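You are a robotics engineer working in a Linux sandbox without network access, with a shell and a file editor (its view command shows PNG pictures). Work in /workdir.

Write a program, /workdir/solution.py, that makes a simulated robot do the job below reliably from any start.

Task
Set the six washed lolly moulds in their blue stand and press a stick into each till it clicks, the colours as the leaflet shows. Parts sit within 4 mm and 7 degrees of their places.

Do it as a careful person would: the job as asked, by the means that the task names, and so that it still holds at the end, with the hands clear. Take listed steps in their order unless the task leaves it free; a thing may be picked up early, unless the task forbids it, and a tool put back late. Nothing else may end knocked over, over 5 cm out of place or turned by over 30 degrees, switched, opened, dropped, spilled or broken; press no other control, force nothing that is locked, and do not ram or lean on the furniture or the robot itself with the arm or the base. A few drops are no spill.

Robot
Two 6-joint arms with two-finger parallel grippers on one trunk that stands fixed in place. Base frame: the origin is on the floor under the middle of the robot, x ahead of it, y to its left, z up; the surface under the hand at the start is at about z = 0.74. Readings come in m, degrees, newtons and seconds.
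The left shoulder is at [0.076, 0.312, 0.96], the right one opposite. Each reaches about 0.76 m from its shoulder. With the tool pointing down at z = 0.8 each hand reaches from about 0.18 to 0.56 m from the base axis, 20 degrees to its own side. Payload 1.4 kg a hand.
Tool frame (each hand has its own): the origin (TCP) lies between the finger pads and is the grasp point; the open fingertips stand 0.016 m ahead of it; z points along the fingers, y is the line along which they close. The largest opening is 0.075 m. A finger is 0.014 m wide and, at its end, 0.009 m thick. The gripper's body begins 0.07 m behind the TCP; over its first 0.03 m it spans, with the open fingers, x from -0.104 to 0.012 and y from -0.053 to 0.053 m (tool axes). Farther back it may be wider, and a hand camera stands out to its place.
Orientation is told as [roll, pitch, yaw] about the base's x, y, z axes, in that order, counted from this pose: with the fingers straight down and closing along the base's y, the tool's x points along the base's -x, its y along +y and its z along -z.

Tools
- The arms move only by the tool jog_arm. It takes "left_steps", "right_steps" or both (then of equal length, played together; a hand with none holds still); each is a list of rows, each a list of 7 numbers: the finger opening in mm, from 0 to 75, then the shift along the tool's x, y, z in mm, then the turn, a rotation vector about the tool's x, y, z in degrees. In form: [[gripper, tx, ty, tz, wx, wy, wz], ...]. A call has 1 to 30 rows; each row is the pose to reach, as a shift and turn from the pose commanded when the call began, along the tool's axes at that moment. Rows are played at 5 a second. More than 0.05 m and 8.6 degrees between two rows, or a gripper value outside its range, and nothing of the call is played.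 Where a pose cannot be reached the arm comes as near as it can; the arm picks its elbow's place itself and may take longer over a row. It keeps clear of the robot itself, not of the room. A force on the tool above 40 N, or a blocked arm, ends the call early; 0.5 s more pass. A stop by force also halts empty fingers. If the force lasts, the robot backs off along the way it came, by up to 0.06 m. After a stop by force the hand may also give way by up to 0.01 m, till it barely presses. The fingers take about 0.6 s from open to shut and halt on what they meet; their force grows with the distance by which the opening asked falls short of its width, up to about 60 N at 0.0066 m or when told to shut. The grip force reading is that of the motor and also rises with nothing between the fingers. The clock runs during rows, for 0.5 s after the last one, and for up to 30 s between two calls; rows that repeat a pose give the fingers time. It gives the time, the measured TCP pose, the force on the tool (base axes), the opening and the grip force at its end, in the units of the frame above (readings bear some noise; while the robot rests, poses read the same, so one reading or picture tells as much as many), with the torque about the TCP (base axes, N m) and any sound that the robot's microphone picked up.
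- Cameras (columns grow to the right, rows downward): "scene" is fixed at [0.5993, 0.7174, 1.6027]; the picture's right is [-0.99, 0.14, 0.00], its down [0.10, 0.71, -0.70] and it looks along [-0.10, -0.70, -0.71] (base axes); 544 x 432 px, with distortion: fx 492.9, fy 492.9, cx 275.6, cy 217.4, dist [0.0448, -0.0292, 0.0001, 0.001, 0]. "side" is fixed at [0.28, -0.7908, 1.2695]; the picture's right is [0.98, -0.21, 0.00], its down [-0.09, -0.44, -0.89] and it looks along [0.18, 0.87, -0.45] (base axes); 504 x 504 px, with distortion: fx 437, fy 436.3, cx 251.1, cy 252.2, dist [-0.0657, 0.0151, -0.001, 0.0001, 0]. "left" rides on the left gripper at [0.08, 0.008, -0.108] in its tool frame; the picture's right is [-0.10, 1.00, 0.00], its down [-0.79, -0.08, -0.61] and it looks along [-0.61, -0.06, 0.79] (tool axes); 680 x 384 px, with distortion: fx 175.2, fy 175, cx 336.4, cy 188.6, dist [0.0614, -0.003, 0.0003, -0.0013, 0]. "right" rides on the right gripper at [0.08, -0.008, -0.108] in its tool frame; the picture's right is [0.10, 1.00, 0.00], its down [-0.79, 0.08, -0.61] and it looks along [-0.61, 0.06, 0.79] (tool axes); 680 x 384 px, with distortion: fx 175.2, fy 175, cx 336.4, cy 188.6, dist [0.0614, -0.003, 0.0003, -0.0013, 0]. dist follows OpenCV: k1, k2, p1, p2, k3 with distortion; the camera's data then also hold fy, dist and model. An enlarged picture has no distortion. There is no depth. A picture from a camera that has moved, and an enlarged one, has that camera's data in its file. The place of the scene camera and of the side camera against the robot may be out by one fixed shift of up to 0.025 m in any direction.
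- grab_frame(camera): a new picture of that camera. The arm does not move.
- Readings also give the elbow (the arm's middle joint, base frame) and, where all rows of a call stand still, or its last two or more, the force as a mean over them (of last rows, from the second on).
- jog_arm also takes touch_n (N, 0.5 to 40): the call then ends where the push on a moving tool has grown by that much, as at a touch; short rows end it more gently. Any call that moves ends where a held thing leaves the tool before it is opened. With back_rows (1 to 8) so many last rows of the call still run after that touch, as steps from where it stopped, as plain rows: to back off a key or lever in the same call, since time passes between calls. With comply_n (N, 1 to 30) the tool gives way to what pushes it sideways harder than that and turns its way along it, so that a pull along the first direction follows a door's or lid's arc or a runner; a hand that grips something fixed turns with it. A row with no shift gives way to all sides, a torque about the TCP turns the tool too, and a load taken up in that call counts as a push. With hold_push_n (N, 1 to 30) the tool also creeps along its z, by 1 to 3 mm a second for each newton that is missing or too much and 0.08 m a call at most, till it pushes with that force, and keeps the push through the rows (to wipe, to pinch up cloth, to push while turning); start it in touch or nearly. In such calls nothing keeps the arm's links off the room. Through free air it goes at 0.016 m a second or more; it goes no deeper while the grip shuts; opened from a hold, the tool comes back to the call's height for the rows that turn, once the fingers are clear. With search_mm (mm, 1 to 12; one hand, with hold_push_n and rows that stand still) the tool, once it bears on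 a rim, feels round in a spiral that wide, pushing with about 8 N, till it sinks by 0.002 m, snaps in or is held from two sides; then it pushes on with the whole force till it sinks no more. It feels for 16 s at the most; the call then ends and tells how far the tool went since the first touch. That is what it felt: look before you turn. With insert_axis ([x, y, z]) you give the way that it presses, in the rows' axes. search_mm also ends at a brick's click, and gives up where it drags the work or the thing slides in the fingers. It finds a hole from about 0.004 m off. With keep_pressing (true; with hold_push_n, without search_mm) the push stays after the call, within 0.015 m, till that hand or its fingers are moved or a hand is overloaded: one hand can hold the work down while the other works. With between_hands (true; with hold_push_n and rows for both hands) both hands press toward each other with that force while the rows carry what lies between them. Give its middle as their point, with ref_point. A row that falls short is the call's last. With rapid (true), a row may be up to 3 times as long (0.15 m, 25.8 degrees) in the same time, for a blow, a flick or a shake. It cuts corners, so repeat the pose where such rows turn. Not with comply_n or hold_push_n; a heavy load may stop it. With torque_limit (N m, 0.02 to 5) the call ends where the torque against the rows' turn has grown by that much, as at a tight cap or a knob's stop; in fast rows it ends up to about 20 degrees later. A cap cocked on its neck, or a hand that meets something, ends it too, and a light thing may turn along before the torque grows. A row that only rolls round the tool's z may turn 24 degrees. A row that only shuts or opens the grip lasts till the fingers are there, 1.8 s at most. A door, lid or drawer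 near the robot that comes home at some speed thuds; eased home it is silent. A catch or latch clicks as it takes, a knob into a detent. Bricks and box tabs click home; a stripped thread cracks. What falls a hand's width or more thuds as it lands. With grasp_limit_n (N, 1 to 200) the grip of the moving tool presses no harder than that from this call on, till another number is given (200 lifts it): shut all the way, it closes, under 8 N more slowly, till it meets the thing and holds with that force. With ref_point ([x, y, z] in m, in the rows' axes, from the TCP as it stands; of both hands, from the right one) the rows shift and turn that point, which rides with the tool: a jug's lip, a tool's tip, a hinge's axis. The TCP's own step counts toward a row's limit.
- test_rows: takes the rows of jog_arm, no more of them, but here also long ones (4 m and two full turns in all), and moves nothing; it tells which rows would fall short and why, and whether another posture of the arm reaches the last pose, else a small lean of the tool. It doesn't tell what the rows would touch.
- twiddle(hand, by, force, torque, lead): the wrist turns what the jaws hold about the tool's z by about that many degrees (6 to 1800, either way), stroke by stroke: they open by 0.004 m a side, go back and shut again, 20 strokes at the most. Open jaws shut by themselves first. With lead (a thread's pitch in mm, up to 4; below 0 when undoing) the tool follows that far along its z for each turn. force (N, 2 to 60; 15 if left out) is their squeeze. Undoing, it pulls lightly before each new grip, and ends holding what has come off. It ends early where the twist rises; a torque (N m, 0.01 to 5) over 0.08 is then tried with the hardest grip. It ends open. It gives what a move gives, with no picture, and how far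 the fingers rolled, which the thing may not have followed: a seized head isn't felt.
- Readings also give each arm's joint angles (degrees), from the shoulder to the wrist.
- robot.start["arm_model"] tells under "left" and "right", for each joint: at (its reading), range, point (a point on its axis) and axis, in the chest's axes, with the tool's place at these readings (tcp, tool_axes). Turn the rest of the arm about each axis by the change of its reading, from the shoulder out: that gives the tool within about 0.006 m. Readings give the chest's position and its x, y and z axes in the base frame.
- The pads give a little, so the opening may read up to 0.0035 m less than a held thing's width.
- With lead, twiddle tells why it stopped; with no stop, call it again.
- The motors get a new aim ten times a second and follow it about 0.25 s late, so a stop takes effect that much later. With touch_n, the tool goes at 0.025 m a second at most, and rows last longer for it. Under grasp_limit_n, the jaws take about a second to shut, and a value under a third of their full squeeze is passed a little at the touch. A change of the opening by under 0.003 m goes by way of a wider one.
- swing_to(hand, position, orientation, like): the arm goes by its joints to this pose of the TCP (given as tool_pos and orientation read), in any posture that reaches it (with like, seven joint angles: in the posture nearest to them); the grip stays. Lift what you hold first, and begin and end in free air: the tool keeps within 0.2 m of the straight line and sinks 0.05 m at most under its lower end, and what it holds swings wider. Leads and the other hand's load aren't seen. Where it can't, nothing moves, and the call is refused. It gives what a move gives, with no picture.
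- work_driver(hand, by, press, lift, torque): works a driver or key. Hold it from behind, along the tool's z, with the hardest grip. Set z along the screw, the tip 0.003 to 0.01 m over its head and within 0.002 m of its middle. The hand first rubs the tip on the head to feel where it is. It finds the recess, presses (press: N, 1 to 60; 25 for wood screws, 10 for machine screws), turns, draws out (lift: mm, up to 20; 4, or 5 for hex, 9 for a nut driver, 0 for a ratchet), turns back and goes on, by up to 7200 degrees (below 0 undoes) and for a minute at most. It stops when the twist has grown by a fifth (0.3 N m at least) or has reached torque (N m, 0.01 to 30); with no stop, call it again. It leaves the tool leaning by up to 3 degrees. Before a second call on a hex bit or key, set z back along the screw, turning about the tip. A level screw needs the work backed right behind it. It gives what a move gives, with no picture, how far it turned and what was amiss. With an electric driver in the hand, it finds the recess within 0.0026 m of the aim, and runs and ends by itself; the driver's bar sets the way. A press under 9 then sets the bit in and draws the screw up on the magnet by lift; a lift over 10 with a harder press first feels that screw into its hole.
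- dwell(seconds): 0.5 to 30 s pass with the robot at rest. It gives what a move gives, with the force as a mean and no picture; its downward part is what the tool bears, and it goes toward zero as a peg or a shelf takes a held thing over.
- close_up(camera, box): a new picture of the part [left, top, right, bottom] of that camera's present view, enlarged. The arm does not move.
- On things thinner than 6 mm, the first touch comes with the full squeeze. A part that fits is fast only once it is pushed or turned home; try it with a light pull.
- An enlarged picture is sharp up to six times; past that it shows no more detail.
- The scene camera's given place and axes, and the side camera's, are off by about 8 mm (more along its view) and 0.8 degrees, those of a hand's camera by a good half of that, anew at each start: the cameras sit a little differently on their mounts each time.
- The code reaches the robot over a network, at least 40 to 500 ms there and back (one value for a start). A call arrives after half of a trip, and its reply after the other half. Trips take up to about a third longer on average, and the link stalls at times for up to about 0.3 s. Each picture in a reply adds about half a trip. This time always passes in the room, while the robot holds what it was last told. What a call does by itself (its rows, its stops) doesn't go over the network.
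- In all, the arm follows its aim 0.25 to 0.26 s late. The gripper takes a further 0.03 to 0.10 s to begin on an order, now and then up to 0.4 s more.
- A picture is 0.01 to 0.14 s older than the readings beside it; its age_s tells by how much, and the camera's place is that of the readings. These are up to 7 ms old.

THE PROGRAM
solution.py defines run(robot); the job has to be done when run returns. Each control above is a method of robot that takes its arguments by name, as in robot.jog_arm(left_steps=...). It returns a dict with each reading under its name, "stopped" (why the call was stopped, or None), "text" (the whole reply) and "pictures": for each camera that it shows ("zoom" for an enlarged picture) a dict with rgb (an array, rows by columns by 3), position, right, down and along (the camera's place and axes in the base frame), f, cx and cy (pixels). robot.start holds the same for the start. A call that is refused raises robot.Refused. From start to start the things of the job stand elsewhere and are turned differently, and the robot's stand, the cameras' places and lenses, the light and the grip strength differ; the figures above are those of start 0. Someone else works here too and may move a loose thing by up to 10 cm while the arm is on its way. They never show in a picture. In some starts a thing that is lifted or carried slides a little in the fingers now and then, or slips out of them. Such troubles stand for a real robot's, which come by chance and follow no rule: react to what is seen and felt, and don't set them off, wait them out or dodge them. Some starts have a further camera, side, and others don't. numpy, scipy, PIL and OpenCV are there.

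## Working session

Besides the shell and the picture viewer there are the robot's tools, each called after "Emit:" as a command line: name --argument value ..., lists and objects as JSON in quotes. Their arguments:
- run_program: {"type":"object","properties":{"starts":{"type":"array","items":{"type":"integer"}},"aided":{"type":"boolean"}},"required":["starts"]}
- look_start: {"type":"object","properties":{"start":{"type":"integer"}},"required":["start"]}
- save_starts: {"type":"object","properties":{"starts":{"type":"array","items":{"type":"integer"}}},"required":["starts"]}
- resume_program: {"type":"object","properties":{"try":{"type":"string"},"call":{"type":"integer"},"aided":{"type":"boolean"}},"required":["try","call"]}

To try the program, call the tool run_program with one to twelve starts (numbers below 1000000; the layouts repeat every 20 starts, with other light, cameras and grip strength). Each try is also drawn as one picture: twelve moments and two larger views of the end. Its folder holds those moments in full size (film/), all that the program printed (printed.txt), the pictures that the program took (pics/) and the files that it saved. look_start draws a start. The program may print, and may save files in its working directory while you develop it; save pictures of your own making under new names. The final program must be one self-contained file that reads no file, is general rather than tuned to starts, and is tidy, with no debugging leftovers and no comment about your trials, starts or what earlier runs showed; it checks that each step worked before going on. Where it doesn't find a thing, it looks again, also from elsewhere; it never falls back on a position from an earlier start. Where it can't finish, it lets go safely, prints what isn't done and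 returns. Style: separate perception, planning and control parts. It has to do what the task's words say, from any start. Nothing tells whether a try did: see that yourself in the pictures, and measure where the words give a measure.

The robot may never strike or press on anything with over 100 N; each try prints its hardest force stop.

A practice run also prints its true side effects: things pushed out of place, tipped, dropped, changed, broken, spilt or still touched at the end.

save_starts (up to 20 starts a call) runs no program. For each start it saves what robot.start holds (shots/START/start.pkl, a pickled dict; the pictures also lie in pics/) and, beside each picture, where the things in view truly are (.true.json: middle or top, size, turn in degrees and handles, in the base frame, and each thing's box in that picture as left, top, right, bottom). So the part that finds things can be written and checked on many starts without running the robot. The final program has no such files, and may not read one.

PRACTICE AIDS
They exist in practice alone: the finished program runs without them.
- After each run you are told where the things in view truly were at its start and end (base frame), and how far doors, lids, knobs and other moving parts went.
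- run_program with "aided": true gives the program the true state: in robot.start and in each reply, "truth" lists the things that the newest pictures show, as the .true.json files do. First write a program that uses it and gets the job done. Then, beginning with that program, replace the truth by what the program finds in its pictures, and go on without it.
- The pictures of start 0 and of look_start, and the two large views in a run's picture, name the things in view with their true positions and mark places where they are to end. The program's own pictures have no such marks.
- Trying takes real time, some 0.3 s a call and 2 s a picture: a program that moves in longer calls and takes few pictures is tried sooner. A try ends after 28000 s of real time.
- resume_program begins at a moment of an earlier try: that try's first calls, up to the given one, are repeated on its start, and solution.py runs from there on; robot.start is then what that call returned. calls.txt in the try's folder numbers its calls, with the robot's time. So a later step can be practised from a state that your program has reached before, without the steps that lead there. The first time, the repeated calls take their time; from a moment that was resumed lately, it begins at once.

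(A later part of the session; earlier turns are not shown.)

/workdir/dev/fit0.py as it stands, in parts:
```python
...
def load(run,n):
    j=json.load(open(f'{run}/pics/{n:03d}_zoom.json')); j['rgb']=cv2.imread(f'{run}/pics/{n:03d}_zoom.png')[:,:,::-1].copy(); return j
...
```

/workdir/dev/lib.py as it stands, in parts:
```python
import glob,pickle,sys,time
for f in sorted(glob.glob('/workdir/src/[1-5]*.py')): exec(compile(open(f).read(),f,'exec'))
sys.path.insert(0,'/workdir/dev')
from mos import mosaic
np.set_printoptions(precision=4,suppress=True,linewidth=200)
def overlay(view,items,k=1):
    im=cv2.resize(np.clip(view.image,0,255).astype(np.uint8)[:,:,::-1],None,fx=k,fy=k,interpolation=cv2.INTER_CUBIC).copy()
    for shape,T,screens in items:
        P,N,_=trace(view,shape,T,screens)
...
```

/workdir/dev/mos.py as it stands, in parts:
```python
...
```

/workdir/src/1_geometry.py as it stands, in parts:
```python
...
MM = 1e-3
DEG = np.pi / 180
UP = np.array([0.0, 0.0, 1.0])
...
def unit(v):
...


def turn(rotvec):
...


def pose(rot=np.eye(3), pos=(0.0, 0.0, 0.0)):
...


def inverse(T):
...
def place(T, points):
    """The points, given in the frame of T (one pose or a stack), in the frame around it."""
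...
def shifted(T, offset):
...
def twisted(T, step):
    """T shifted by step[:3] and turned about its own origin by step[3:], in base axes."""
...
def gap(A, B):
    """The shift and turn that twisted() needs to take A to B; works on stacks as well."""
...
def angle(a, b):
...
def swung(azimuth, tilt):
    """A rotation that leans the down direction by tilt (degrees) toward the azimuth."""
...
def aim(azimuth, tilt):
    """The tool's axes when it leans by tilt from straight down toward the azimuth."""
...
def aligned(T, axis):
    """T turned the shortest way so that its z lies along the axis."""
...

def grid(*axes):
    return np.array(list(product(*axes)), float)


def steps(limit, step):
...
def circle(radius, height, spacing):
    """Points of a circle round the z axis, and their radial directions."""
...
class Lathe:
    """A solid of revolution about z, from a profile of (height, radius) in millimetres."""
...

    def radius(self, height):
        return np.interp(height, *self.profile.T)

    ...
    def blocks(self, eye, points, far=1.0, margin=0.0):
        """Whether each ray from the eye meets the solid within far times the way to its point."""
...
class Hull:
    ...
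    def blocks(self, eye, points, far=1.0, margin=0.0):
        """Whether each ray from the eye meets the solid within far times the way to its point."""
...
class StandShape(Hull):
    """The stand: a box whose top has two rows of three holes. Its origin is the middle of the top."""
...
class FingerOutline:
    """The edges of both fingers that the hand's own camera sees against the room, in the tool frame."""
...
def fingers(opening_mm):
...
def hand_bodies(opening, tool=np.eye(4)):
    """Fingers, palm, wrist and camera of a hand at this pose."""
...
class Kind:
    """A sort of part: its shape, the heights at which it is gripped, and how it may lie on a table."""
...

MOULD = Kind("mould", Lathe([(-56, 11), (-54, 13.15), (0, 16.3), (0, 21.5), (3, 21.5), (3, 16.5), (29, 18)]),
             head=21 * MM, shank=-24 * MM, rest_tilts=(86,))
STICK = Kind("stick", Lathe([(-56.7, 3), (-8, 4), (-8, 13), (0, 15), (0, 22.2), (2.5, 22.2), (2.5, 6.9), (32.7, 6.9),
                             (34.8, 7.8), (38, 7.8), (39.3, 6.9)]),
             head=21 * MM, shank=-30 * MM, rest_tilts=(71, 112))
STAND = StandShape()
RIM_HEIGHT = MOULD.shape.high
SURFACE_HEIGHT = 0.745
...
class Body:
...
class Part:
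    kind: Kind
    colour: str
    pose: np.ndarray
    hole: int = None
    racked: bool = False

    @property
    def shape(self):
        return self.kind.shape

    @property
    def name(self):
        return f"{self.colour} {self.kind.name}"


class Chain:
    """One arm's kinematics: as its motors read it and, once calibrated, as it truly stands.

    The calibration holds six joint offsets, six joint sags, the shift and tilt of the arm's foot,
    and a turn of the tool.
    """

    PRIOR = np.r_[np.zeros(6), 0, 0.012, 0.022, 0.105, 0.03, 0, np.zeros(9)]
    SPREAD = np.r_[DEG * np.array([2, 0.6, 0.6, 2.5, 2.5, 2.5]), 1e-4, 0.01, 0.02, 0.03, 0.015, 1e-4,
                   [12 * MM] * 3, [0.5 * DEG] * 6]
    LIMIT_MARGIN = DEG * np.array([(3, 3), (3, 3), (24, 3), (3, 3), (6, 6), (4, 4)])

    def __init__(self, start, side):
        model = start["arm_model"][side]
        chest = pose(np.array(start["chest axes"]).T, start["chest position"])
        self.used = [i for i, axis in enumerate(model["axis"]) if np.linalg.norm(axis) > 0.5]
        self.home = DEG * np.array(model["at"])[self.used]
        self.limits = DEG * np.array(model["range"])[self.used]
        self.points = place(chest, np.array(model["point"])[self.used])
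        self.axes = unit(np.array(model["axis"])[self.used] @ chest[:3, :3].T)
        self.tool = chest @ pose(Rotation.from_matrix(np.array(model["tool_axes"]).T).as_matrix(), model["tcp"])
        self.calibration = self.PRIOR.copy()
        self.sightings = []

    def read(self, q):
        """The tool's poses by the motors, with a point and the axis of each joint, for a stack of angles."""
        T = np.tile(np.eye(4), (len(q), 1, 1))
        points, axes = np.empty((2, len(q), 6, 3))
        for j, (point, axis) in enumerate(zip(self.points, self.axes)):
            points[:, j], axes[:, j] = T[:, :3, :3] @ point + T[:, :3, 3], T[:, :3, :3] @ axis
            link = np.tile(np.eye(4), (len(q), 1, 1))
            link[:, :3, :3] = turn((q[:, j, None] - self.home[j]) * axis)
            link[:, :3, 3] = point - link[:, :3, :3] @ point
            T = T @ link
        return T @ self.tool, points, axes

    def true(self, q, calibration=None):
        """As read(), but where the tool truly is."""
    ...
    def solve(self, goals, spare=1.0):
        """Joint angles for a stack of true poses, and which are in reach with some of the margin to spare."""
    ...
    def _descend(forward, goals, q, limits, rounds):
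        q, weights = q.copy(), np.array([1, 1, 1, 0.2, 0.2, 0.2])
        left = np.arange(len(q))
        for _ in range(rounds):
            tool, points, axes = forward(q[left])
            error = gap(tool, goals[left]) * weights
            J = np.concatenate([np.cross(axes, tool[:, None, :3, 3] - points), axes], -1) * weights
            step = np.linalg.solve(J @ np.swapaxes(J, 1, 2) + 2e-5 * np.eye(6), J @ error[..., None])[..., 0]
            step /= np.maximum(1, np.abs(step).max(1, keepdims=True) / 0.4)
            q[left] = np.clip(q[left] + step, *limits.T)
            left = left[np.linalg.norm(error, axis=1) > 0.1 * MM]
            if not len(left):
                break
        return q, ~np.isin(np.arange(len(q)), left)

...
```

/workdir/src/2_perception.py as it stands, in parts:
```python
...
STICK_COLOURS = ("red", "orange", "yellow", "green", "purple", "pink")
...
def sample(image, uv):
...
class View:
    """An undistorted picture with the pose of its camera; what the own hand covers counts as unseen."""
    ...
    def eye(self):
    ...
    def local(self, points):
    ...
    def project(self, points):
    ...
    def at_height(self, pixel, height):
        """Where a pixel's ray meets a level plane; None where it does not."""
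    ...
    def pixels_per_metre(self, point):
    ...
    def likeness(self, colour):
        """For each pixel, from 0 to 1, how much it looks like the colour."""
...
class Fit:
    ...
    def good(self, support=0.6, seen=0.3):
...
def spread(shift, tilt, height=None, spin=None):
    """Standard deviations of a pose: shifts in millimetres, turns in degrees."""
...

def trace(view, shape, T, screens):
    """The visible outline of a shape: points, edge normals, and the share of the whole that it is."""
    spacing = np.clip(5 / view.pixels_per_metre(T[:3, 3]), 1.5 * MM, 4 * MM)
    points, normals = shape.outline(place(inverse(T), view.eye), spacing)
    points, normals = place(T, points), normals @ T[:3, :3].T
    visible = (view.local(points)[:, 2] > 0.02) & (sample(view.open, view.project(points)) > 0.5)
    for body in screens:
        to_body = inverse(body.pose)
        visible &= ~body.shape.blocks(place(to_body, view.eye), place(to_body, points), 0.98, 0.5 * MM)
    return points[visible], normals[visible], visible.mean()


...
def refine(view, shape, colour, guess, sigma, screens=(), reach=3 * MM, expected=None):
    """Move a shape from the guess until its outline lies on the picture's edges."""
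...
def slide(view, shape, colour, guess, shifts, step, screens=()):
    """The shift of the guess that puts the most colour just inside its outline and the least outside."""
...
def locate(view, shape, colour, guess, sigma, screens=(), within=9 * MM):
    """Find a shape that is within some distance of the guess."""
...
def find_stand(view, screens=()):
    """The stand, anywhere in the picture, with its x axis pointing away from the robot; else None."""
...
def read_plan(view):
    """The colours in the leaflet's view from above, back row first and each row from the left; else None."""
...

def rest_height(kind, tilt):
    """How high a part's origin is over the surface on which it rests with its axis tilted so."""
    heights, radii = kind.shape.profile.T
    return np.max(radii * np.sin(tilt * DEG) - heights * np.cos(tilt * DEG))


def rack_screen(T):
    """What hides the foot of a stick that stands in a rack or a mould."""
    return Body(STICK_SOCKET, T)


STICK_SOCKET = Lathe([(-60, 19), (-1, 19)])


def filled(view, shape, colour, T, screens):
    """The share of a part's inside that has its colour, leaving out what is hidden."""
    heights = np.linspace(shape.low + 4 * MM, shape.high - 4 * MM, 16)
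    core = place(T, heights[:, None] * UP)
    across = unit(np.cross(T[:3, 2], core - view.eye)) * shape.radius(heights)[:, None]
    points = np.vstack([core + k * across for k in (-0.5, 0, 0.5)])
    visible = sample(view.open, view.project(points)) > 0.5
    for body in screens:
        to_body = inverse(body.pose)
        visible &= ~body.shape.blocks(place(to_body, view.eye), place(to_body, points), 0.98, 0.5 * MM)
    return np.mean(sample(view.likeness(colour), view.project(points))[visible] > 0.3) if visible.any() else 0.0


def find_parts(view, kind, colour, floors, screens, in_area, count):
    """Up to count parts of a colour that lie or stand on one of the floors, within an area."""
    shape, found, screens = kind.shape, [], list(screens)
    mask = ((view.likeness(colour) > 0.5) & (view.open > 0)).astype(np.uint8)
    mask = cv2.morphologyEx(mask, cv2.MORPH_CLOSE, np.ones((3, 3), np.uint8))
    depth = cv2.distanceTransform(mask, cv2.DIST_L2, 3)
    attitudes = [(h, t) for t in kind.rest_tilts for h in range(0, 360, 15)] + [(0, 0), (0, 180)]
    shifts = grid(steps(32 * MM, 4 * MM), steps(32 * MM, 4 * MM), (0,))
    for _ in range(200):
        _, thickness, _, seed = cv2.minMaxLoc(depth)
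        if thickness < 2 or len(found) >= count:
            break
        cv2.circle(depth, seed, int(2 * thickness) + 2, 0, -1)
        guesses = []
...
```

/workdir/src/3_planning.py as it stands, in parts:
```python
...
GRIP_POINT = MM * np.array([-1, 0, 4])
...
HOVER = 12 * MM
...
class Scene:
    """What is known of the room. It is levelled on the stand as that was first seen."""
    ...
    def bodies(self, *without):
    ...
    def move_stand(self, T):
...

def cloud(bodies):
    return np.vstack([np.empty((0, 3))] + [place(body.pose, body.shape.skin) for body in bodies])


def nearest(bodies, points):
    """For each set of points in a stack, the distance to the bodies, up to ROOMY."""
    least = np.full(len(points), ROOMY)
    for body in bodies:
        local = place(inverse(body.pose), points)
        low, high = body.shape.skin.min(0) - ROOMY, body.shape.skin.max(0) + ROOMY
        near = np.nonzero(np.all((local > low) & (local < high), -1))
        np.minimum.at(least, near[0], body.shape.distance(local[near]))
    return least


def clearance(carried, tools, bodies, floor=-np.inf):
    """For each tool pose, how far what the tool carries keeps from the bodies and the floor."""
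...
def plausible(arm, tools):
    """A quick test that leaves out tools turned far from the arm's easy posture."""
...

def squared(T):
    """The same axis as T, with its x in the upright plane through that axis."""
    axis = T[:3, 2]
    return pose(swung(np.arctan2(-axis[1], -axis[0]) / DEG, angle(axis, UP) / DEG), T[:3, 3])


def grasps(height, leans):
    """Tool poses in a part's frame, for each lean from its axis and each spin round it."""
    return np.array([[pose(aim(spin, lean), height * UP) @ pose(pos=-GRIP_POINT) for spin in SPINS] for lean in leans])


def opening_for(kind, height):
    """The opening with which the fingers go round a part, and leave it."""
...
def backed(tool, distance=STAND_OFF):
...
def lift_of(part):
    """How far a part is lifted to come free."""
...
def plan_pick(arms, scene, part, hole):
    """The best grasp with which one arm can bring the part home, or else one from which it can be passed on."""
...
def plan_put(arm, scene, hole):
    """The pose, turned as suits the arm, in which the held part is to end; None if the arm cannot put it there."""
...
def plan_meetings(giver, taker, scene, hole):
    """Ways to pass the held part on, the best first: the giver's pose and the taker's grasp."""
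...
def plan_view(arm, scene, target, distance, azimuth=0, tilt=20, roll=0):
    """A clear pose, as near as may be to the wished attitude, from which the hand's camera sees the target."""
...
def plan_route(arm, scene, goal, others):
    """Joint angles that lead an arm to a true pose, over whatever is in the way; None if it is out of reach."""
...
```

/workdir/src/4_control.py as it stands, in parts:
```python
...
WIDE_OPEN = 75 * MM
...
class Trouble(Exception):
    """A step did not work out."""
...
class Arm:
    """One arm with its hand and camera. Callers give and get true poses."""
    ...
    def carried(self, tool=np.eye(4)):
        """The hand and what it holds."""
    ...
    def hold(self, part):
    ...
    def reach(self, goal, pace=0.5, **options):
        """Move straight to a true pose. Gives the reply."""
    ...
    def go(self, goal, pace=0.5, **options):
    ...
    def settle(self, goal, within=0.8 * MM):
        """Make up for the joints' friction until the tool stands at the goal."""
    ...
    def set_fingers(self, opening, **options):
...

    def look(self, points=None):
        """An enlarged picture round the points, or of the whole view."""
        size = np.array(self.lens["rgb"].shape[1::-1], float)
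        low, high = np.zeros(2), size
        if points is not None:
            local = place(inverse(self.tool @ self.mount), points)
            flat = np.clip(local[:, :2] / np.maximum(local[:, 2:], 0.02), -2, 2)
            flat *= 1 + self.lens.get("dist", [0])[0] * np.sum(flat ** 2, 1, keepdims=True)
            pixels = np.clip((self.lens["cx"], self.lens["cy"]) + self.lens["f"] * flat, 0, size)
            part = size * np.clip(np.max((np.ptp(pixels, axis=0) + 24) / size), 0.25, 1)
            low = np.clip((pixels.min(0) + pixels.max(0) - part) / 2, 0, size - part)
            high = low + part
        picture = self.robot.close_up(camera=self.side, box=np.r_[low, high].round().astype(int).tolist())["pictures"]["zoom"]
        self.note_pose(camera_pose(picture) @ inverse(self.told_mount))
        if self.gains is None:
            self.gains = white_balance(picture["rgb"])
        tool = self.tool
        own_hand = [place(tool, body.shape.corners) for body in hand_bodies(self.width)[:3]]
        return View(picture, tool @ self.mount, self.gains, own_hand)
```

```bash
cd /workdir && python3 - <<'E'
s=open('src/1_geometry.py').read()
s=s.replace("DEG * np.array([2, 0.6, 0.6, 2.5, 2.5, 2.5])","DEG * np.array([4, 0.6, 0.6, 2.5, 2.5, 2.5])").replace("[12 * MM] * 3, [0.5 * DEG] * 6]","[30 * MM] * 3, [0.5 * DEG] * 6]")
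open('src/1_geometry.py','w').write(s)
s=open('src/4_control.py').read()
s=s.replace('''    def look(self, points=None):
        """An enlarged picture round the points, or of the whole view."""''','''    def look(self, points=None, at_fingers=False):
        """An enlarged picture round the points, or of the whole view."""''')
s=s.replace("return View(picture, tool @ self.mount, self.gains, own_hand)","return View(picture, tool @ self.mount, self.gains, () if at_fingers else own_hand)")
s+='''
    def find_fingers(self):
        """Correct the camera's place on the hand by where it sees the fingers. Tells whether it saw them."""
        information, pull = [], []
        for opening in (30 * MM, WIDE_OPEN):
            self.set_fingers(opening)
            view = self.look(place(self.tool, grid((-0.03, 0.01), (-0.05, 0.05), (-0.03, 0.02))), at_fingers=True)
            fit = locate(view, FingerOutline(self.width), "black", self.tool, spread(6, 0.3), within=12 * MM)
            if fit.good(0.65):
                information.append(np.linalg.inv(fit.covariance))
                pull.append(information[-1] @ gap(self.tool, fit.pose))
        if len(pull) < 2:
            return False
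        self.mount = inverse(twisted(self.tool, np.linalg.solve(sum(information), sum(pull)))) @ self.tool @ self.mount
        return True

    def learn(self, fit, known):
        """Calibrate on a thing of known pose, which the camera has just seen as in the fit."""
        tool = self.tool
        lever = np.eye(6)
        lever[:3, 3:] = np.cross(tool[:3, 3] - fit.pose[:3, 3], np.eye(3))
        self.chain.learn(self.q, known @ inverse(fit.pose) @ tool, lever @ fit.covariance @ lever.T)
'''
open('src/4_control.py','w').write(s)
s=open('src/2_perception.py').read()
i=s.index('def rest_height'); s=s[:i]+'''def rest_height(kind, tilt):
    """How high a part's origin is over the surface on which it rests with its axis tilted so."""
    heights, radii = kind.shape.profile.T
    return np.max(radii * np.sin(tilt * DEG) - heights * np.cos(tilt * DEG))


def filled(view, shape, colour, T, screens):
    """The share of a part's inside that has its colour, leaving out what is hidden."""
    heights = np.linspace(shape.low + 4 * MM, shape.high - 4 * MM, 16)
    core = place(T, heights[:, None] * UP)
    across = unit(np.cross(T[:3, 2], core - view.eye)) * shape.radius(heights)[:, None]
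    points = np.vstack([core + k * across for k in (-0.5, 0, 0.5)])
    points = points[in_sight(view, points, screens)]
    return np.mean(sample(view.likeness(colour), view.project(points)) > 0.3) if len(points) else 0.0


def find_parts(view, kind, colour, floors, screens, in_area, count):
    """Up to count parts of a colour that lie or stand on one of the floors, within an area."""
    found, screens = [], list(screens)
    mask = ((view.likeness(colour) > 0.5) & (view.open > 0)).astype(np.uint8)
    mask = cv2.morphologyEx(mask, cv2.MORPH_CLOSE, np.ones((3, 3), np.uint8))
    depth = cv2.distanceTransform(mask, cv2.DIST_L2, 3)
    attitudes = [(h, t) for t in kind.rest_tilts for h in range(0, 360, 15)] + [(0, 0), (0, 180)]
    shifts = grid(steps(32 * MM, 4 * MM), steps(32 * MM, 4 * MM), (0,))
    for _ in range(200):
        _, thickness, _, seed = cv2.minMaxLoc(depth)
        if thickness < 2 or len(found) >= count:
            break
        cv2.circle(depth, seed, int(2 * thickness) + 2, 0, -1)
        trials = []
        for floor, (heading, tilt) in product(floors, attitudes):
            spot = view.at_height(np.array(seed), floor + rest_height(kind, tilt))
            if spot is not None and in_area(spot) and 5 * MM < thickness / view.pixels_per_metre(spot) < 35 * MM:
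                part = Part(kind, colour, pose(swung(heading, tilt), spot), racked=kind is STICK and tilt == 0)
                score, part.pose = slide(view, part.seen_shape, colour, part.pose, shifts, 4 * MM, screens)
                trials.append((score, part))
        fits = []
        for score, part in sorted(trials, key=lambda trial: -trial[0])[:4]:
            if score < 0.2:
                break
            sigma, shape = spread(10, 1 if part.racked else 8, 4), part.seen_shape
            fit = refine(view, shape, colour, part.pose, sigma, screens, 5 * MM)
            fit = refine(view, shape, colour, fit.pose, sigma, screens, expected=part.pose)
            part.pose = squared(fit.pose)
            if fit.good(0.65, 0.6) and filled(view, shape, colour, fit.pose, screens) > 0.8:
                fits.append((fit.support + score, part))
        if fits:
            part = max(fits, key=lambda fit: fit[0])[1]
            cv2.fillConvexPoly(depth, cv2.convexHull(view.project(cloud([part])).astype(np.int32)), 0)
            if all(np.linalg.norm(other.pose[:3, 3] - part.pose[:3, 3]) > 25 * MM for other in found):
                found.append(part)
                screens.append(part)
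    return found
'''
s=s.replace('''def trace(view, shape, T, screens):''','''def in_sight(view, points, screens):
    """Which points are in the picture and not behind one of the screens."""
    visible = (view.local(points)[:, 2] > 0.02) & (sample(view.open, view.project(points)) > 0.5)
    for body in screens:
        to_body = inverse(body.pose)
        visible &= ~body.shape.blocks(place(to_body, view.eye), place(to_body, points), 0.98, 0.5 * MM)
    return visible


def trace(view, shape, T, screens):''')
s=s.replace('''    visible = (view.local(points)[:, 2] > 0.02) & (sample(view.open, view.project(points)) > 0.5)
    for body in screens:
        to_body = inverse(body.pose)
        visible &= ~body.shape.blocks(place(to_body, view.eye), place(to_body, points), 0.98, 0.5 * MM)
    return points[visible]''','''    visible = in_sight(view, points, screens)
    return points[visible]''')
open('src/2_perception.py','w').write(s)

s=open('src/1_geometry.py').read()
s=s.replace('''    def radius(self, height):''','''    def above(self, height):
        """The piece of this solid over a height."""
        return Lathe(self.profile[self.profile[:, 0] >= height] / MM)

    def radius(self, height):''')
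s=s.replace('''    @property
    def name(self):''','''    @property
    def seen_shape(self):
        """The shape without the foot, where a rack or a hole hides that."""
        return TOPS[self.kind] if self.racked or self.hole is not None else self.shape

    @property
    def name(self):''')
s=s.replace('''STAND = StandShape()''','''TOPS = {kind: kind.shape.above(0) for kind in (MOULD, STICK)}
STAND = StandShape()''')
p=open('src/3_planning.py').read()
a=p.index('def squared'); b=p.index('def grasps'); sq=p[a:b]; p=p[:a]+p[b:]
a=p.index('def cloud'); b=p.index('def nearest'); cl=p[a:b]; p=p[:a]+p[b:]
open('src/3_planning.py','w').write(p)
s=s.replace('def grid(',sq+'def grid(').replace('class Chain:',cl+'class Chain:')
s=s.replace("MOULD = Kind(\"mould\", Lathe([(-56, 11), (-54, 13.15), (0, 16.3), (0, 21.5)","MOULD = Kind(\"mould\", Lathe([(-56, 11), (-54, 13.15), (0, 16.3), (0, 21.5)")
open('src/1_geometry.py','w').write(s)
E
cat > src/5_job.py <<'E'
# ======================================================================================
# The job
# ======================================================================================

HOLE_ORDER = (2, 1, 0, 5, 4, 3)
SEARCH_SPOTS = ((0.48, 0.25), (0.48, -0.25), (0.48, 0.0), (0.40, 0.40), (0.40, -0.40), (0.58, 0.14), (0.58, -0.14),
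                (0.36, 0.14), (0.36, -0.14), (0.56, 0.38), (0.56, -0.38))
CALIBRATION_VIEWS = ((0.13, 0, 45, 0), (0.15, 25, 30, 45), (0.15, -25, 35, -45), (0.20, 0, 15, 0))


class Job:
    def __init__(self, robot):
        self.arms = [Arm(robot, "left"), Arm(robot, "right")]
        self.scene = Scene()

    # ---- getting about ----

    def other(self, arm):
        return self.arms[arm is self.arms[0]]

    def nearest_arm(self, point):
        return min(self.arms, key=lambda arm: np.linalg.norm(arm.chain.points[0] - point))

    def travel(self, arm, goal):
        other = self.other(arm)
        route = plan_route(arm, self.scene, goal, other.carried(other.tool))
        if route is None:
            raise Trouble(f"a pose is out of the {arm.side} arm's reach")
        arm.travel(route)

    def park(self, arm):
        foot = arm.chain.points[0]
        goal = pose(aim(0, 0), foot + (0.21, np.sign(foot[1]) * 0.15, 0.09))
        if np.linalg.norm(arm.tool[:3, 3] - goal[:3, 3]) > 0.06:
            self.travel(arm, goal)

    def go_alone(self, arm, goal):
        """Travel with the other arm out of the way."""
        self.park(self.other(arm))
        self.travel(arm, goal)

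    def face(self, arm, target, distance, *attitude):
        """Bring a hand's camera to face the target. Tells whether it could."""
        goal = plan_view(arm, self.scene, target, distance, *attitude)
        if goal is not None:
            self.go_alone(arm, goal)
        return goal is not None

    # ---- looking ----

    def screens(self, arm, *without):
        other = self.other(arm)
        return self.scene.bodies(*without) + hand_bodies(other.width, other.tool)

    def calibrate(self, arm):
        """Find the fingers and the stand in a hand's camera, then fit the arm's errors from several views."""
        side, fingers_found, fit = np.sign(arm.chain.points[0, 1]), False, None
        for x, y in ((0.46, 0.08), (0.46, 0.25), (0.56, 0.0), (0.36, 0.1), (0.46, -0.05)):
            if self.face(arm, np.array([x, side * y, SURFACE_HEIGHT]), 0.26, 0, 10):
                view = arm.look() if arm.gains is None else None
                fingers_found = fingers_found or arm.find_fingers()
                fit = fingers_found and find_stand(arm.look(place(arm.tool, grid((-0.1, 0.1), (-0.2, 0.2), (0.22,)))))
                if fit:
                    break
        if not fit:
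            raise Trouble(f"the {arm.side} camera found {'no stand' if fingers_found else 'no fingers'}")
        if self.scene.stand is None:
            self.scene.stand = Body(STAND, aligned(fit.pose, UP))
        stand = self.scene.stand
        arm.learn(fit, stand.pose)
        for distance, *attitude in CALIBRATION_VIEWS:
            if self.face(arm, stand.pose[:3, 3], distance, *attitude):
                view = arm.look(cloud([stand]))
                fit = locate(view, STAND, "blue", stand.pose, spread(8, 2), within=15 * MM)
                print("calib", arm.side, fit.support, fit.seen, gap(stand.pose, fit.pose) / spread(1, 1))
                if fit.good(0.55):
                    arm.learn(fit, stand.pose)

    def read_leaflet(self):
        """Read the colours of the sticks off the leaflet, which stands behind the work."""
        for y, z in product((-0.1, 0.1, -0.3, 0.3), (0.1, 0.0)):
            target = np.array([0.82, y, self.scene.floor + z])
            arm = self.nearest_arm(target)
            if self.face(arm, target, 0.33, 0, 60):
                self.scene.colours = read_plan(arm.look(target + grid((0,), (-0.2, 0.2), (-0.12, 0.12))))
                if self.scene.colours:
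                    return
        raise Trouble("the leaflet could not be read")

    def missing(self):
        """The kinds and colours of the parts whose place is not known, and how many of each."""
        wanted = [(MOULD, "white", 6)] + [(STICK, colour, 1) for colour in STICK_COLOURS]
        lacking = [(kind, colour, count - sum(part.colour == colour for part in self.scene.parts))
                   for kind, colour, count in wanted]
        return [entry for entry in lacking if entry[2] > 0]

    def search(self, spots):
        """Look round these spots on the table until no part is missing."""
        scene = self.scene
        for x, y in spots:
            if not self.missing():
                return
            spot = np.array([x, y, scene.floor + 0.02])
            arm = self.nearest_arm(spot)
            if not self.face(arm, spot, 0.24, 0, 12):
                continue
            view = arm.look(spot + grid((-0.15, 0.15), (-0.17, 0.17), (0,)))

            def in_area(point):
                return (np.linalg.norm(point[:2] - spot[:2]) < 0.22 and
                        np.linalg.norm((point - self.nearest_arm(point).chain.points[0])[:2]) < 0.66 and
                        all(np.linalg.norm(point - part.pose[:3, 3]) > 30 * MM for part in scene.parts))

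            for kind, colour, count in self.missing():
                scene.parts += find_parts(view, kind, colour, [scene.floor], self.screens(arm), in_area, count)

    def sight(self, arm, part, view=None, sigma=spread(4, 3)):
        """Correct a part's pose by a picture."""
        view = view or arm.look(cloud([part]))
        fit = locate(view, part.seen_shape, part.colour, part.pose, sigma, self.screens(arm, part))
        print("sight", part.name, round(fit.support, 2), round(fit.seen, 2), (gap(part.pose, fit.pose) / spread(1, 1)).round(1))
        if not fit.good():
            raise Trouble(f"the {part.name} is not where it was expected")
        part.pose = fit.pose

    def sight_stand(self, arm, view):
        stand = self.scene.stand
        fit = locate(view, STAND, "blue", stand.pose, spread(4, 0.5), self.screens(arm, stand))
        print("stand", round(fit.support, 2), round(fit.seen, 2), (gap(stand.pose, fit.pose) / spread(1, 1)).round(1))
        if not fit.good(0.5, 0.2):
            raise Trouble("the stand is not where it was expected")
        self.scene.move_stand(fit.pose)

    # ---- handling ----

    def take(self, grasp, part):
        """From the stand-off, go round a part and grip it."""
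        arm = grasp.arm
        for _ in range(3):
            self.sight(arm, part, sigma=spread(4, 0.5 if part.racked else 3))
            start = backed(part.pose @ grasp.tool)
            off = np.linalg.norm(gap(arm.tool, start)[:3])
            if off > 3 * MM:
                arm.go(start)
            if off < 8 * MM:
                break
        goal = part.pose @ grasp.tool
        arm.go(goal, touch_n=20)
        arm.settle(goal)
        arm.set_fingers(0)
        expected = 2 * part.shape.radius(place(grasp.tool, GRIP_POINT)[2])
        print("grip", arm.width, expected, arm.force)
        if not -4.5 * MM < arm.width - expected < 3 * MM:
            raise Trouble(f"the fingers did not close on the {part.name}")
        arm.hold(part)

    def release(self, arm):
        """Open the fingers and draw the hand back."""
        kind = arm.part.kind
        opening = opening_for(kind, place(inverse(arm.grip), GRIP_POINT)[2])
        arm.part = None
        arm.set_fingers(opening)
        arm.go(backed(arm.tool))

    def pick(self, part, hole):
        grasp = plan_pick(self.arms, self.scene, part, hole)
        if grasp is None:
            raise Trouble(f"no hand can get at the {part.name}")
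        arm = grasp.arm
        print("pick", part.name, arm.side, (part.pose @ grasp.tool)[:3, 2:].T, grasp.score)
        arm.opening = grasp.opening
        self.go_alone(arm, backed(part.pose @ grasp.tool))
        self.take(grasp, part)
        lift = lift_of(part)
        part.racked, part.hole = False, None
        arm.go(shifted(arm.tool, lift * UP), pace=0.4)
        return arm

    def pass_on(self, giver, hole):
        taker, part = self.other(giver), giver.part
        for offer, grasp in plan_meetings(giver, taker, self.scene, hole):
            print("meet", offer[:3].T, (offer @ giver.grip)[:3, 2:].T, (offer @ giver.grip @ grasp.tool)[:3].T, grasp.score)
            self.go_alone(giver, offer)
            taker.opening = grasp.opening
            self.travel(taker, backed(part.pose @ grasp.tool))
            self.take(grasp, part)
            self.release(giver)
            self.park(giver)
            return taker
        raise Trouble(f"the hands cannot pass the {part.name}")

    def put(self, arm, hole):
        part, scene = arm.part, self.scene
        rise = (HOVER - part.shape.low) * UP
        seat = plan_put(arm, scene, hole)
        self.go_alone(arm, shifted(seat, rise) @ inverse(arm.grip))
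        for _ in range(3):
            view = arm.look(np.vstack([cloud([part]), place(seat, grid((-0.06, 0.06), (-0.07, 0.07), (0,)))]))
            self.sight(arm, part, view, spread(3, 5))
            arm.hold(part)
            self.sight_stand(arm, view)
            seat = scene.seat(part.kind, hole)
            seat = pose(aligned(part.pose, seat[:3, 2])[:3, :3], seat[:3, 3])
            hover = shifted(seat, rise) @ inverse(arm.grip)
            off = gap(arm.tool, hover)
            arm.go(hover)
            if np.linalg.norm(off[:3]) < 5 * MM and np.linalg.norm(off[3:]) < 3 * DEG:
                break
        down = seat @ inverse(arm.grip)
        arm.go(shifted(down, 15 * MM * UP), touch_n=20)
        arm.settle(shifted(down, 15 * MM * UP))
        print("lower", gap(arm.tool, down) / spread(1, 1), arm.force)
        if part.kind is MOULD:
            reply = arm.reach(shifted(down, 1 * MM * UP), touch_n=15)
        else:
            reply = self.press(arm, down)
        print("down", gap(arm.tool, down) / spread(1, 1), arm.force, reply["stopped"])
        self.release(arm)
        part.pose, part.hole = seat, hole
        view = arm.look(place(seat, grid((-0.06, 0.06), (-0.07, 0.07), (0, 0.04))))
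        self.sight_stand(arm, view)
        self.sight(arm, part, view, spread(1.5, 2, 5))

    def press(self, arm, down):
        for depth in (2, 0, -2, -4, -7):
            reply = arm.reach(shifted(down, depth * MM * UP), touch_n=25)
            print("press", depth, gap(arm.tool, down) / spread(1, 1), arm.force, reply["stopped"], [k for k in reply if "sound" in k or "heard" in k], reply["text"][-150:])
            if "click" in reply["text"]:
                break
        return reply

    def fill(self, kind, hole):
        scene = self.scene
        colour = "white" if kind is MOULD else scene.colours[hole]
        loose = [part for part in scene.parts if part.colour == colour and part.hole is None]
        part = min(loose, key=lambda part: np.linalg.norm(part.pose[:3, 3] - scene.stand.pose[:3, 3]))
        arm = self.pick(part, hole)
        if plan_put(arm, scene, hole) is None:
            arm = self.pass_on(arm, hole)
        self.put(arm, hole)

    def survey(self):
        for arm in self.arms:
            self.calibrate(arm)
        self.read_leaflet()
        print(self.scene.colours)
        self.search(SEARCH_SPOTS)
        for part in self.scene.parts:
            print(part.name, place(inverse(self.scene.stand.pose), part.pose[:3, 3]) + (.485, -.01, .816), part.pose[:3, 2], part.racked)


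def run(robot):
    np.set_printoptions(precision=3, suppress=True, linewidth=200)
    job = Job(robot)
    job.survey()
    job.fill(MOULD, 0)
    job.fill(STICK, 0)
E
cat > dev/fake.py <<'E'
# kinematic dry run of the planner on the nominal scene
exec(open('dev/lib.py').read())
class FakeRobot:
    def __init__(s,start): s.start=start
def nominal():
    sc=Scene(); sc.stand=Body(STAND,pose(pos=(.485,-.01,.816))); sc.colours=('red','yellow','purple','green','pink','orange')
    for x in(.4265,.5965):
        for y in(.175,.25,.325): sc.parts.append(Part(MOULD,'white',squared(pose(swung(180,90),(x,y,.7715)))))
    for y,cs in((-.21,('yellow','orange','green')),(-.31,('red','purple','pink'))):
        for x,c in zip((.405,.485,.565),cs): sc.parts.append(Part(STICK,c,pose(pos=(x,y,.8107)),racked=True))
    return sc
def desc(T):
    z=T[:3,2]; az=np.arctan2(z[1],z[0])/DEG; t=angle(z,-UP)/DEG; r=Rotation.from_matrix(aim(az,t).T@T[:3,:3]).as_rotvec(degrees=True)[2]
    return f"p={T[:3,3].round(3)} az={az:.0f} tilt={t:.0f} roll={r:.0f}"
def setarm(a,T):
    a.q=a.chain.solve(T[None],0)[0][0]; a.reading=a.chain.read(a.q[None])[0][0]
if __name__=='__main__':
    st=pickle.load(open('shots/0/start.pkl','rb')); arms=[Arm(FakeRobot(st),h) for h in('left','right')]; sc=nominal()
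    for kind in(MOULD,STICK):
      for hole in HOLE_ORDER:
        c='white' if kind is MOULD else sc.colours[hole]
        part=min([p for p in sc.parts if p.colour==c and p.hole is None],key=lambda p:np.linalg.norm(p.pose[:3,3]-sc.stand.pose[:3,3]))
        t=time.time(); g=plan_pick(arms,sc,part,hole); a=g.arm
        print(part.name,hole,a.side,desc(part.pose@g.tool),round(g.score,2),'t',round(time.time()-t,1))
        a.part,a.grip=part,inverse(g.tool); part.racked=False
        if plan_put(a,sc,hole) is None:
            b=arms[a is arms[0]]; t=time.time(); off,g=next(plan_meetings(a,b,sc,hole)); P=off@a.grip
            print('   meet',desc(off),'| axis',P[:3,2].round(2),'|',desc(P@g.tool),round(g.score,2),'t',round(time.time()-t,1),clearance(hand_bodies(g.opening),(P@g.tool)[None],hand_bodies(.03,off)))
            a.part=None; a=b; a.part,a.grip=part,inverse(g.tool)
        t=time.time(); seat=plan_put(a,sc,hole); print('   put',desc(seat@inverse(a.grip)),round(time.time()-t,1)); part.pose=seat; part.hole=hole; a.part=None
E
python3 dev/fake.py
```

```text
white mould 2 left p=[0.4   0.175 0.775] az=-0 tilt=20 roll=-0 2.41 t 5.9
   meet p=[0.438 0.061 0.927] az=-75 tilt=65 roll=50 | axis [-0.55 -0.73  0.4 ] | p=[0.413 0.021 0.944] az=72 tilt=84 roll=-44 3.33 t 22.4 [0.015]
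   put p=[ 0.518 -0.078  0.84 ] az=0 tilt=25 roll=0 0.2
white mould 1 left p=[0.57  0.175 0.775] az=-0 tilt=20 roll=-0 2.41 t 3.6
   meet p=[0.43  0.065 0.927] az=-55 tilt=65 roll=50 | axis [-0.27 -0.87  0.4 ] | p=[0.42  0.018 0.944] az=92 tilt=84 roll=-44 3.33 t 13.8 [0.015]
   put p=[ 0.518 -0.01   0.84 ] az=10 tilt=25 roll=-0 0.2
white mould 0 left p=[0.4   0.25  0.775] az=-0 tilt=20 roll=-0 2.41 t 3.9
   meet p=[0.497 0.062 0.927] az=-71 tilt=65 roll=50 | axis [-0.5  -0.76  0.4 ] | p=[0.475 0.02  0.944] az=82 tilt=91 roll=-44 3.16 t 12.5 [0.015]
   put p=[0.518 0.057 0.84 ] az=15 tilt=35 roll=0 0.2
white mould 5 left p=[0.57  0.25  0.775] az=-0 tilt=20 roll=-0 2.41 t 4.4
   meet p=[0.43  0.065 0.927] az=-55 tilt=65 roll=50 | axis [-0.27 -0.87  0.4 ] | p=[0.42  0.018 0.944] az=92 tilt=84 roll=-44 3.33 t 29.6 [0.015]
   put p=[ 0.446 -0.078  0.84 ] az=0 tilt=25 roll=0 0.2
white mould 4 left p=[0.4   0.325 0.775] az=-0 tilt=20 roll=-0 2.41 t 3.6
   meet p=[ 0.5   -0.04   0.927] az=-80 tilt=65 roll=50 | axis [-0.61 -0.68  0.4 ] | p=[ 0.471 -0.078  0.944] az=67 tilt=84 roll=-44 3.33 t 20.6 [0.015]
   put p=[ 0.446 -0.01   0.84 ] az=0 tilt=25 roll=0 0.2
white mould 3 left p=[0.57  0.325 0.775] az=-0 tilt=20 roll=-0 2.41 t 3.7
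   meet p=[ 0.5   -0.04   0.927] az=-80 tilt=65 roll=50 | axis [-0.61 -0.68  0.4 ] | p=[ 0.471 -0.078  0.944] az=67 tilt=84 roll=-44 3.33 t 14.1 [0.015]
   put p=[0.447 0.057 0.84 ] az=20 tilt=25 roll=0 0.4
purple stick 2 right p=[ 0.482 -0.31   0.835] az=0 tilt=25 roll=0 5.33 t 4.3
   put p=[ 0.518 -0.078  0.869] az=0 tilt=25 roll=0 0.3
yellow stick 1 right p=[ 0.402 -0.21   0.835] az=0 tilt=30 roll=0 5.2 t 4.5
   put p=[ 0.518 -0.01   0.869] az=10 tilt=30 roll=0 0.3
red stick 0 right p=[ 0.402 -0.31   0.834] az=0 tilt=35 roll=0 4.96 t 4.2
   put p=[0.519 0.056 0.869] az=45 tilt=35 roll=-0 0.2
orange stick 5 right p=[ 0.482 -0.21   0.835] az=0 tilt=25 roll=0 5.33 t 7.1
   put p=[ 0.446 -0.078  0.869] az=0 tilt=25 roll=0 0.4
pink stick 4 right p=[ 0.562 -0.31   0.835] az=0 tilt=25 roll=0 5.33 t 5.3
   put p=[ 0.446 -0.01   0.869] az=0 tilt=25 roll=0 0.4
green stick 3 right p=[ 0.562 -0.21   0.835] az=0 tilt=25 roll=0 5.33 t 4.9
   put p=[0.447 0.057 0.869] az=20 tilt=25 roll=0 0.2
```

```bash
cd /workdir && python3 - <<'E'
s=open('src/1_geometry.py').read()
s=s.replace('''        T = np.tile(np.eye(4), (len(q), 1, 1))
        points, axes = np.empty((2, len(q), 6, 3))
        for j, (point, axis) in enumerate(zip(self.points, self.axes)):
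            points[:, j], axes[:, j] = T[:, :3, :3] @ point + T[:, :3, 3], T[:, :3, :3] @ axis
            link = np.tile(np.eye(4), (len(q), 1, 1))
            link[:, :3, :3] = turn((q[:, j, None] - self.home[j]) * axis)
            link[:, :3, 3] = point - link[:, :3, :3] @ point
            T = T @ link
        return T @ self.tool, points, axes
''','''        turned = (q - self.home)[..., None, None]
        links = np.eye(4) + np.sin(turned) * self.twists + (1 - np.cos(turned)) * (self.twists @ self.twists)
        for j in range(1, 6):
            links[:, j] = links[:, j - 1] @ links[:, j]
        points = np.einsum("njab,jb->nja", links[..., :3, :3], self.points) + links[..., :3, 3]
        return links[:, 5] @ self.tool, points, np.einsum("njab,jb->nja", links[..., :3, :3], self.axes)
''')
s=s.replace('''        self.tool = chest @''','''        self.twists = np.zeros((6, 4, 4))
        self.twists[:, :3, :3] = np.cross(np.eye(3), self.axes[:, None])
        self.twists[:, :3, 3] = np.cross(self.points, self.axes)
        self.tool = chest @''')
s=s.replace('''        left = np.arange(len(q))
        for _ in range(rounds):
            tool, points, axes = forward(q[left])
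            error = gap(tool, goals[left]) * weights
''','''        left, misses = np.arange(len(q)), np.full(len(q), np.inf)
        for _ in range(rounds):
            tool, points, axes = forward(q[left])
            error = gap(tool, goals[left]) * weights
''')
s=s.replace('''            left = left[np.linalg.norm(error, axis=1) > 0.1 * MM]
            if not len(left):
                break
        return q, ~np.isin(np.arange(len(q)), left)''','''            before, misses[left] = misses[left], np.linalg.norm(error, axis=1)
            left = left[(misses[left] > 0.1 * MM) & (misses[left] < 0.97 * before)]
            if not len(left):
                break
        return q, misses < 0.3 * MM''')
open('src/1_geometry.py','w').write(s)
E
cat > /tmp/p.py <<'E'
__name__='x'
exec(open('dev/fake.py').read())
st=pickle.load(open('shots/0/start.pkl','rb')); arms=[Arm(FakeRobot(st),h) for h in('left','right')]; sc=nominal()
ch=arms[1].chain
G=np.array([pose(aim(a,t),(x,y,z)) for a in (0,20,40) for t in range(0,70,10) for x in (.4,.5,.56) for y in (-.2,0,.06) for z in (.8,.87,.94)])
t=time.time(); q,ok=ch.solve(G); print(len(G),ok.mean(),time.time()-t)
rng=np.random.default_rng(0); lim=ch.limits+ch.LIMIT_MARGIN*(1,-1); lim[0]=(-1,1.5); lim[1]=(0,1.5)
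Q=rng.uniform(*lim.T,(5000,6)); T=ch.true(Q)[0]; k=plausible(arms[1],T)&(T[:,2,3]>.75)&(T[:,2,3]<1.1)&(T[:,0,3]>.3)
q,ok=ch.solve(T[k]); print(k.sum(),ok.mean())
import cProfile
cProfile.run('plan_pick(arms,sc,sc.parts[0],2)',sort='tottime')
E
python3 /tmp/p.py | head -24
```

```text
567 0.7301587301587301 0.05316948890686035
1100 0.9963636363636363
         136972 function calls in 4.465 seconds

   Ordered by: internal time

   ncalls  tottime  percall  cumtime  percall filename:lineno(function)
      575    2.093    0.004    2.096    0.004 1_geometry.py:48(place)
     2683    0.685    0.000    0.685    0.000 {method 'reduce' of 'numpy.ufunc' objects}
       34    0.631    0.019    3.084    0.091 3_planning.py:46(nearest)
       49    0.128    0.003    0.130    0.003 _linalg.py:1689(svd)
      196    0.115    0.001    0.115    0.001 {built-in method numpy._core._multiarray_umath.c_einsum}
    11186    0.111    0.000    0.111    0.000 1_geometry.py:34(turn)
      252    0.101    0.000    0.101    0.000 {method 'nonzero' of 'numpy.ndarray' objects}
       98    0.074    0.001    0.191    0.002 1_geometry.py:377(read)
     5544    0.071    0.000    0.180    0.000 1_geometry.py:75(swung)
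      127    0.046    0.000    0.090    0.001 1_geometry.py:142(distance)
       49    0.040    0.001    0.187    0.004 1_geometry.py:65(gap)
        6    0.038    0.006    0.311    0.052 3_planning.py:88(grasps)
    11396    0.038    0.000    0.051    0.000 _twodim_base_impl.py:176(eye)
        6    0.029    0.005    0.472    0.079 1_geometry.py:410(_descend)
    11194    0.029    0.000    0.078    0.000 1_geometry.py:38(pose)
       49    0.016    0.000    0.018    0.000 _linalg.py:382(solve)
     5544    0.015    0.000    0.194    0.000 1_geometry.py:80(aim)
```

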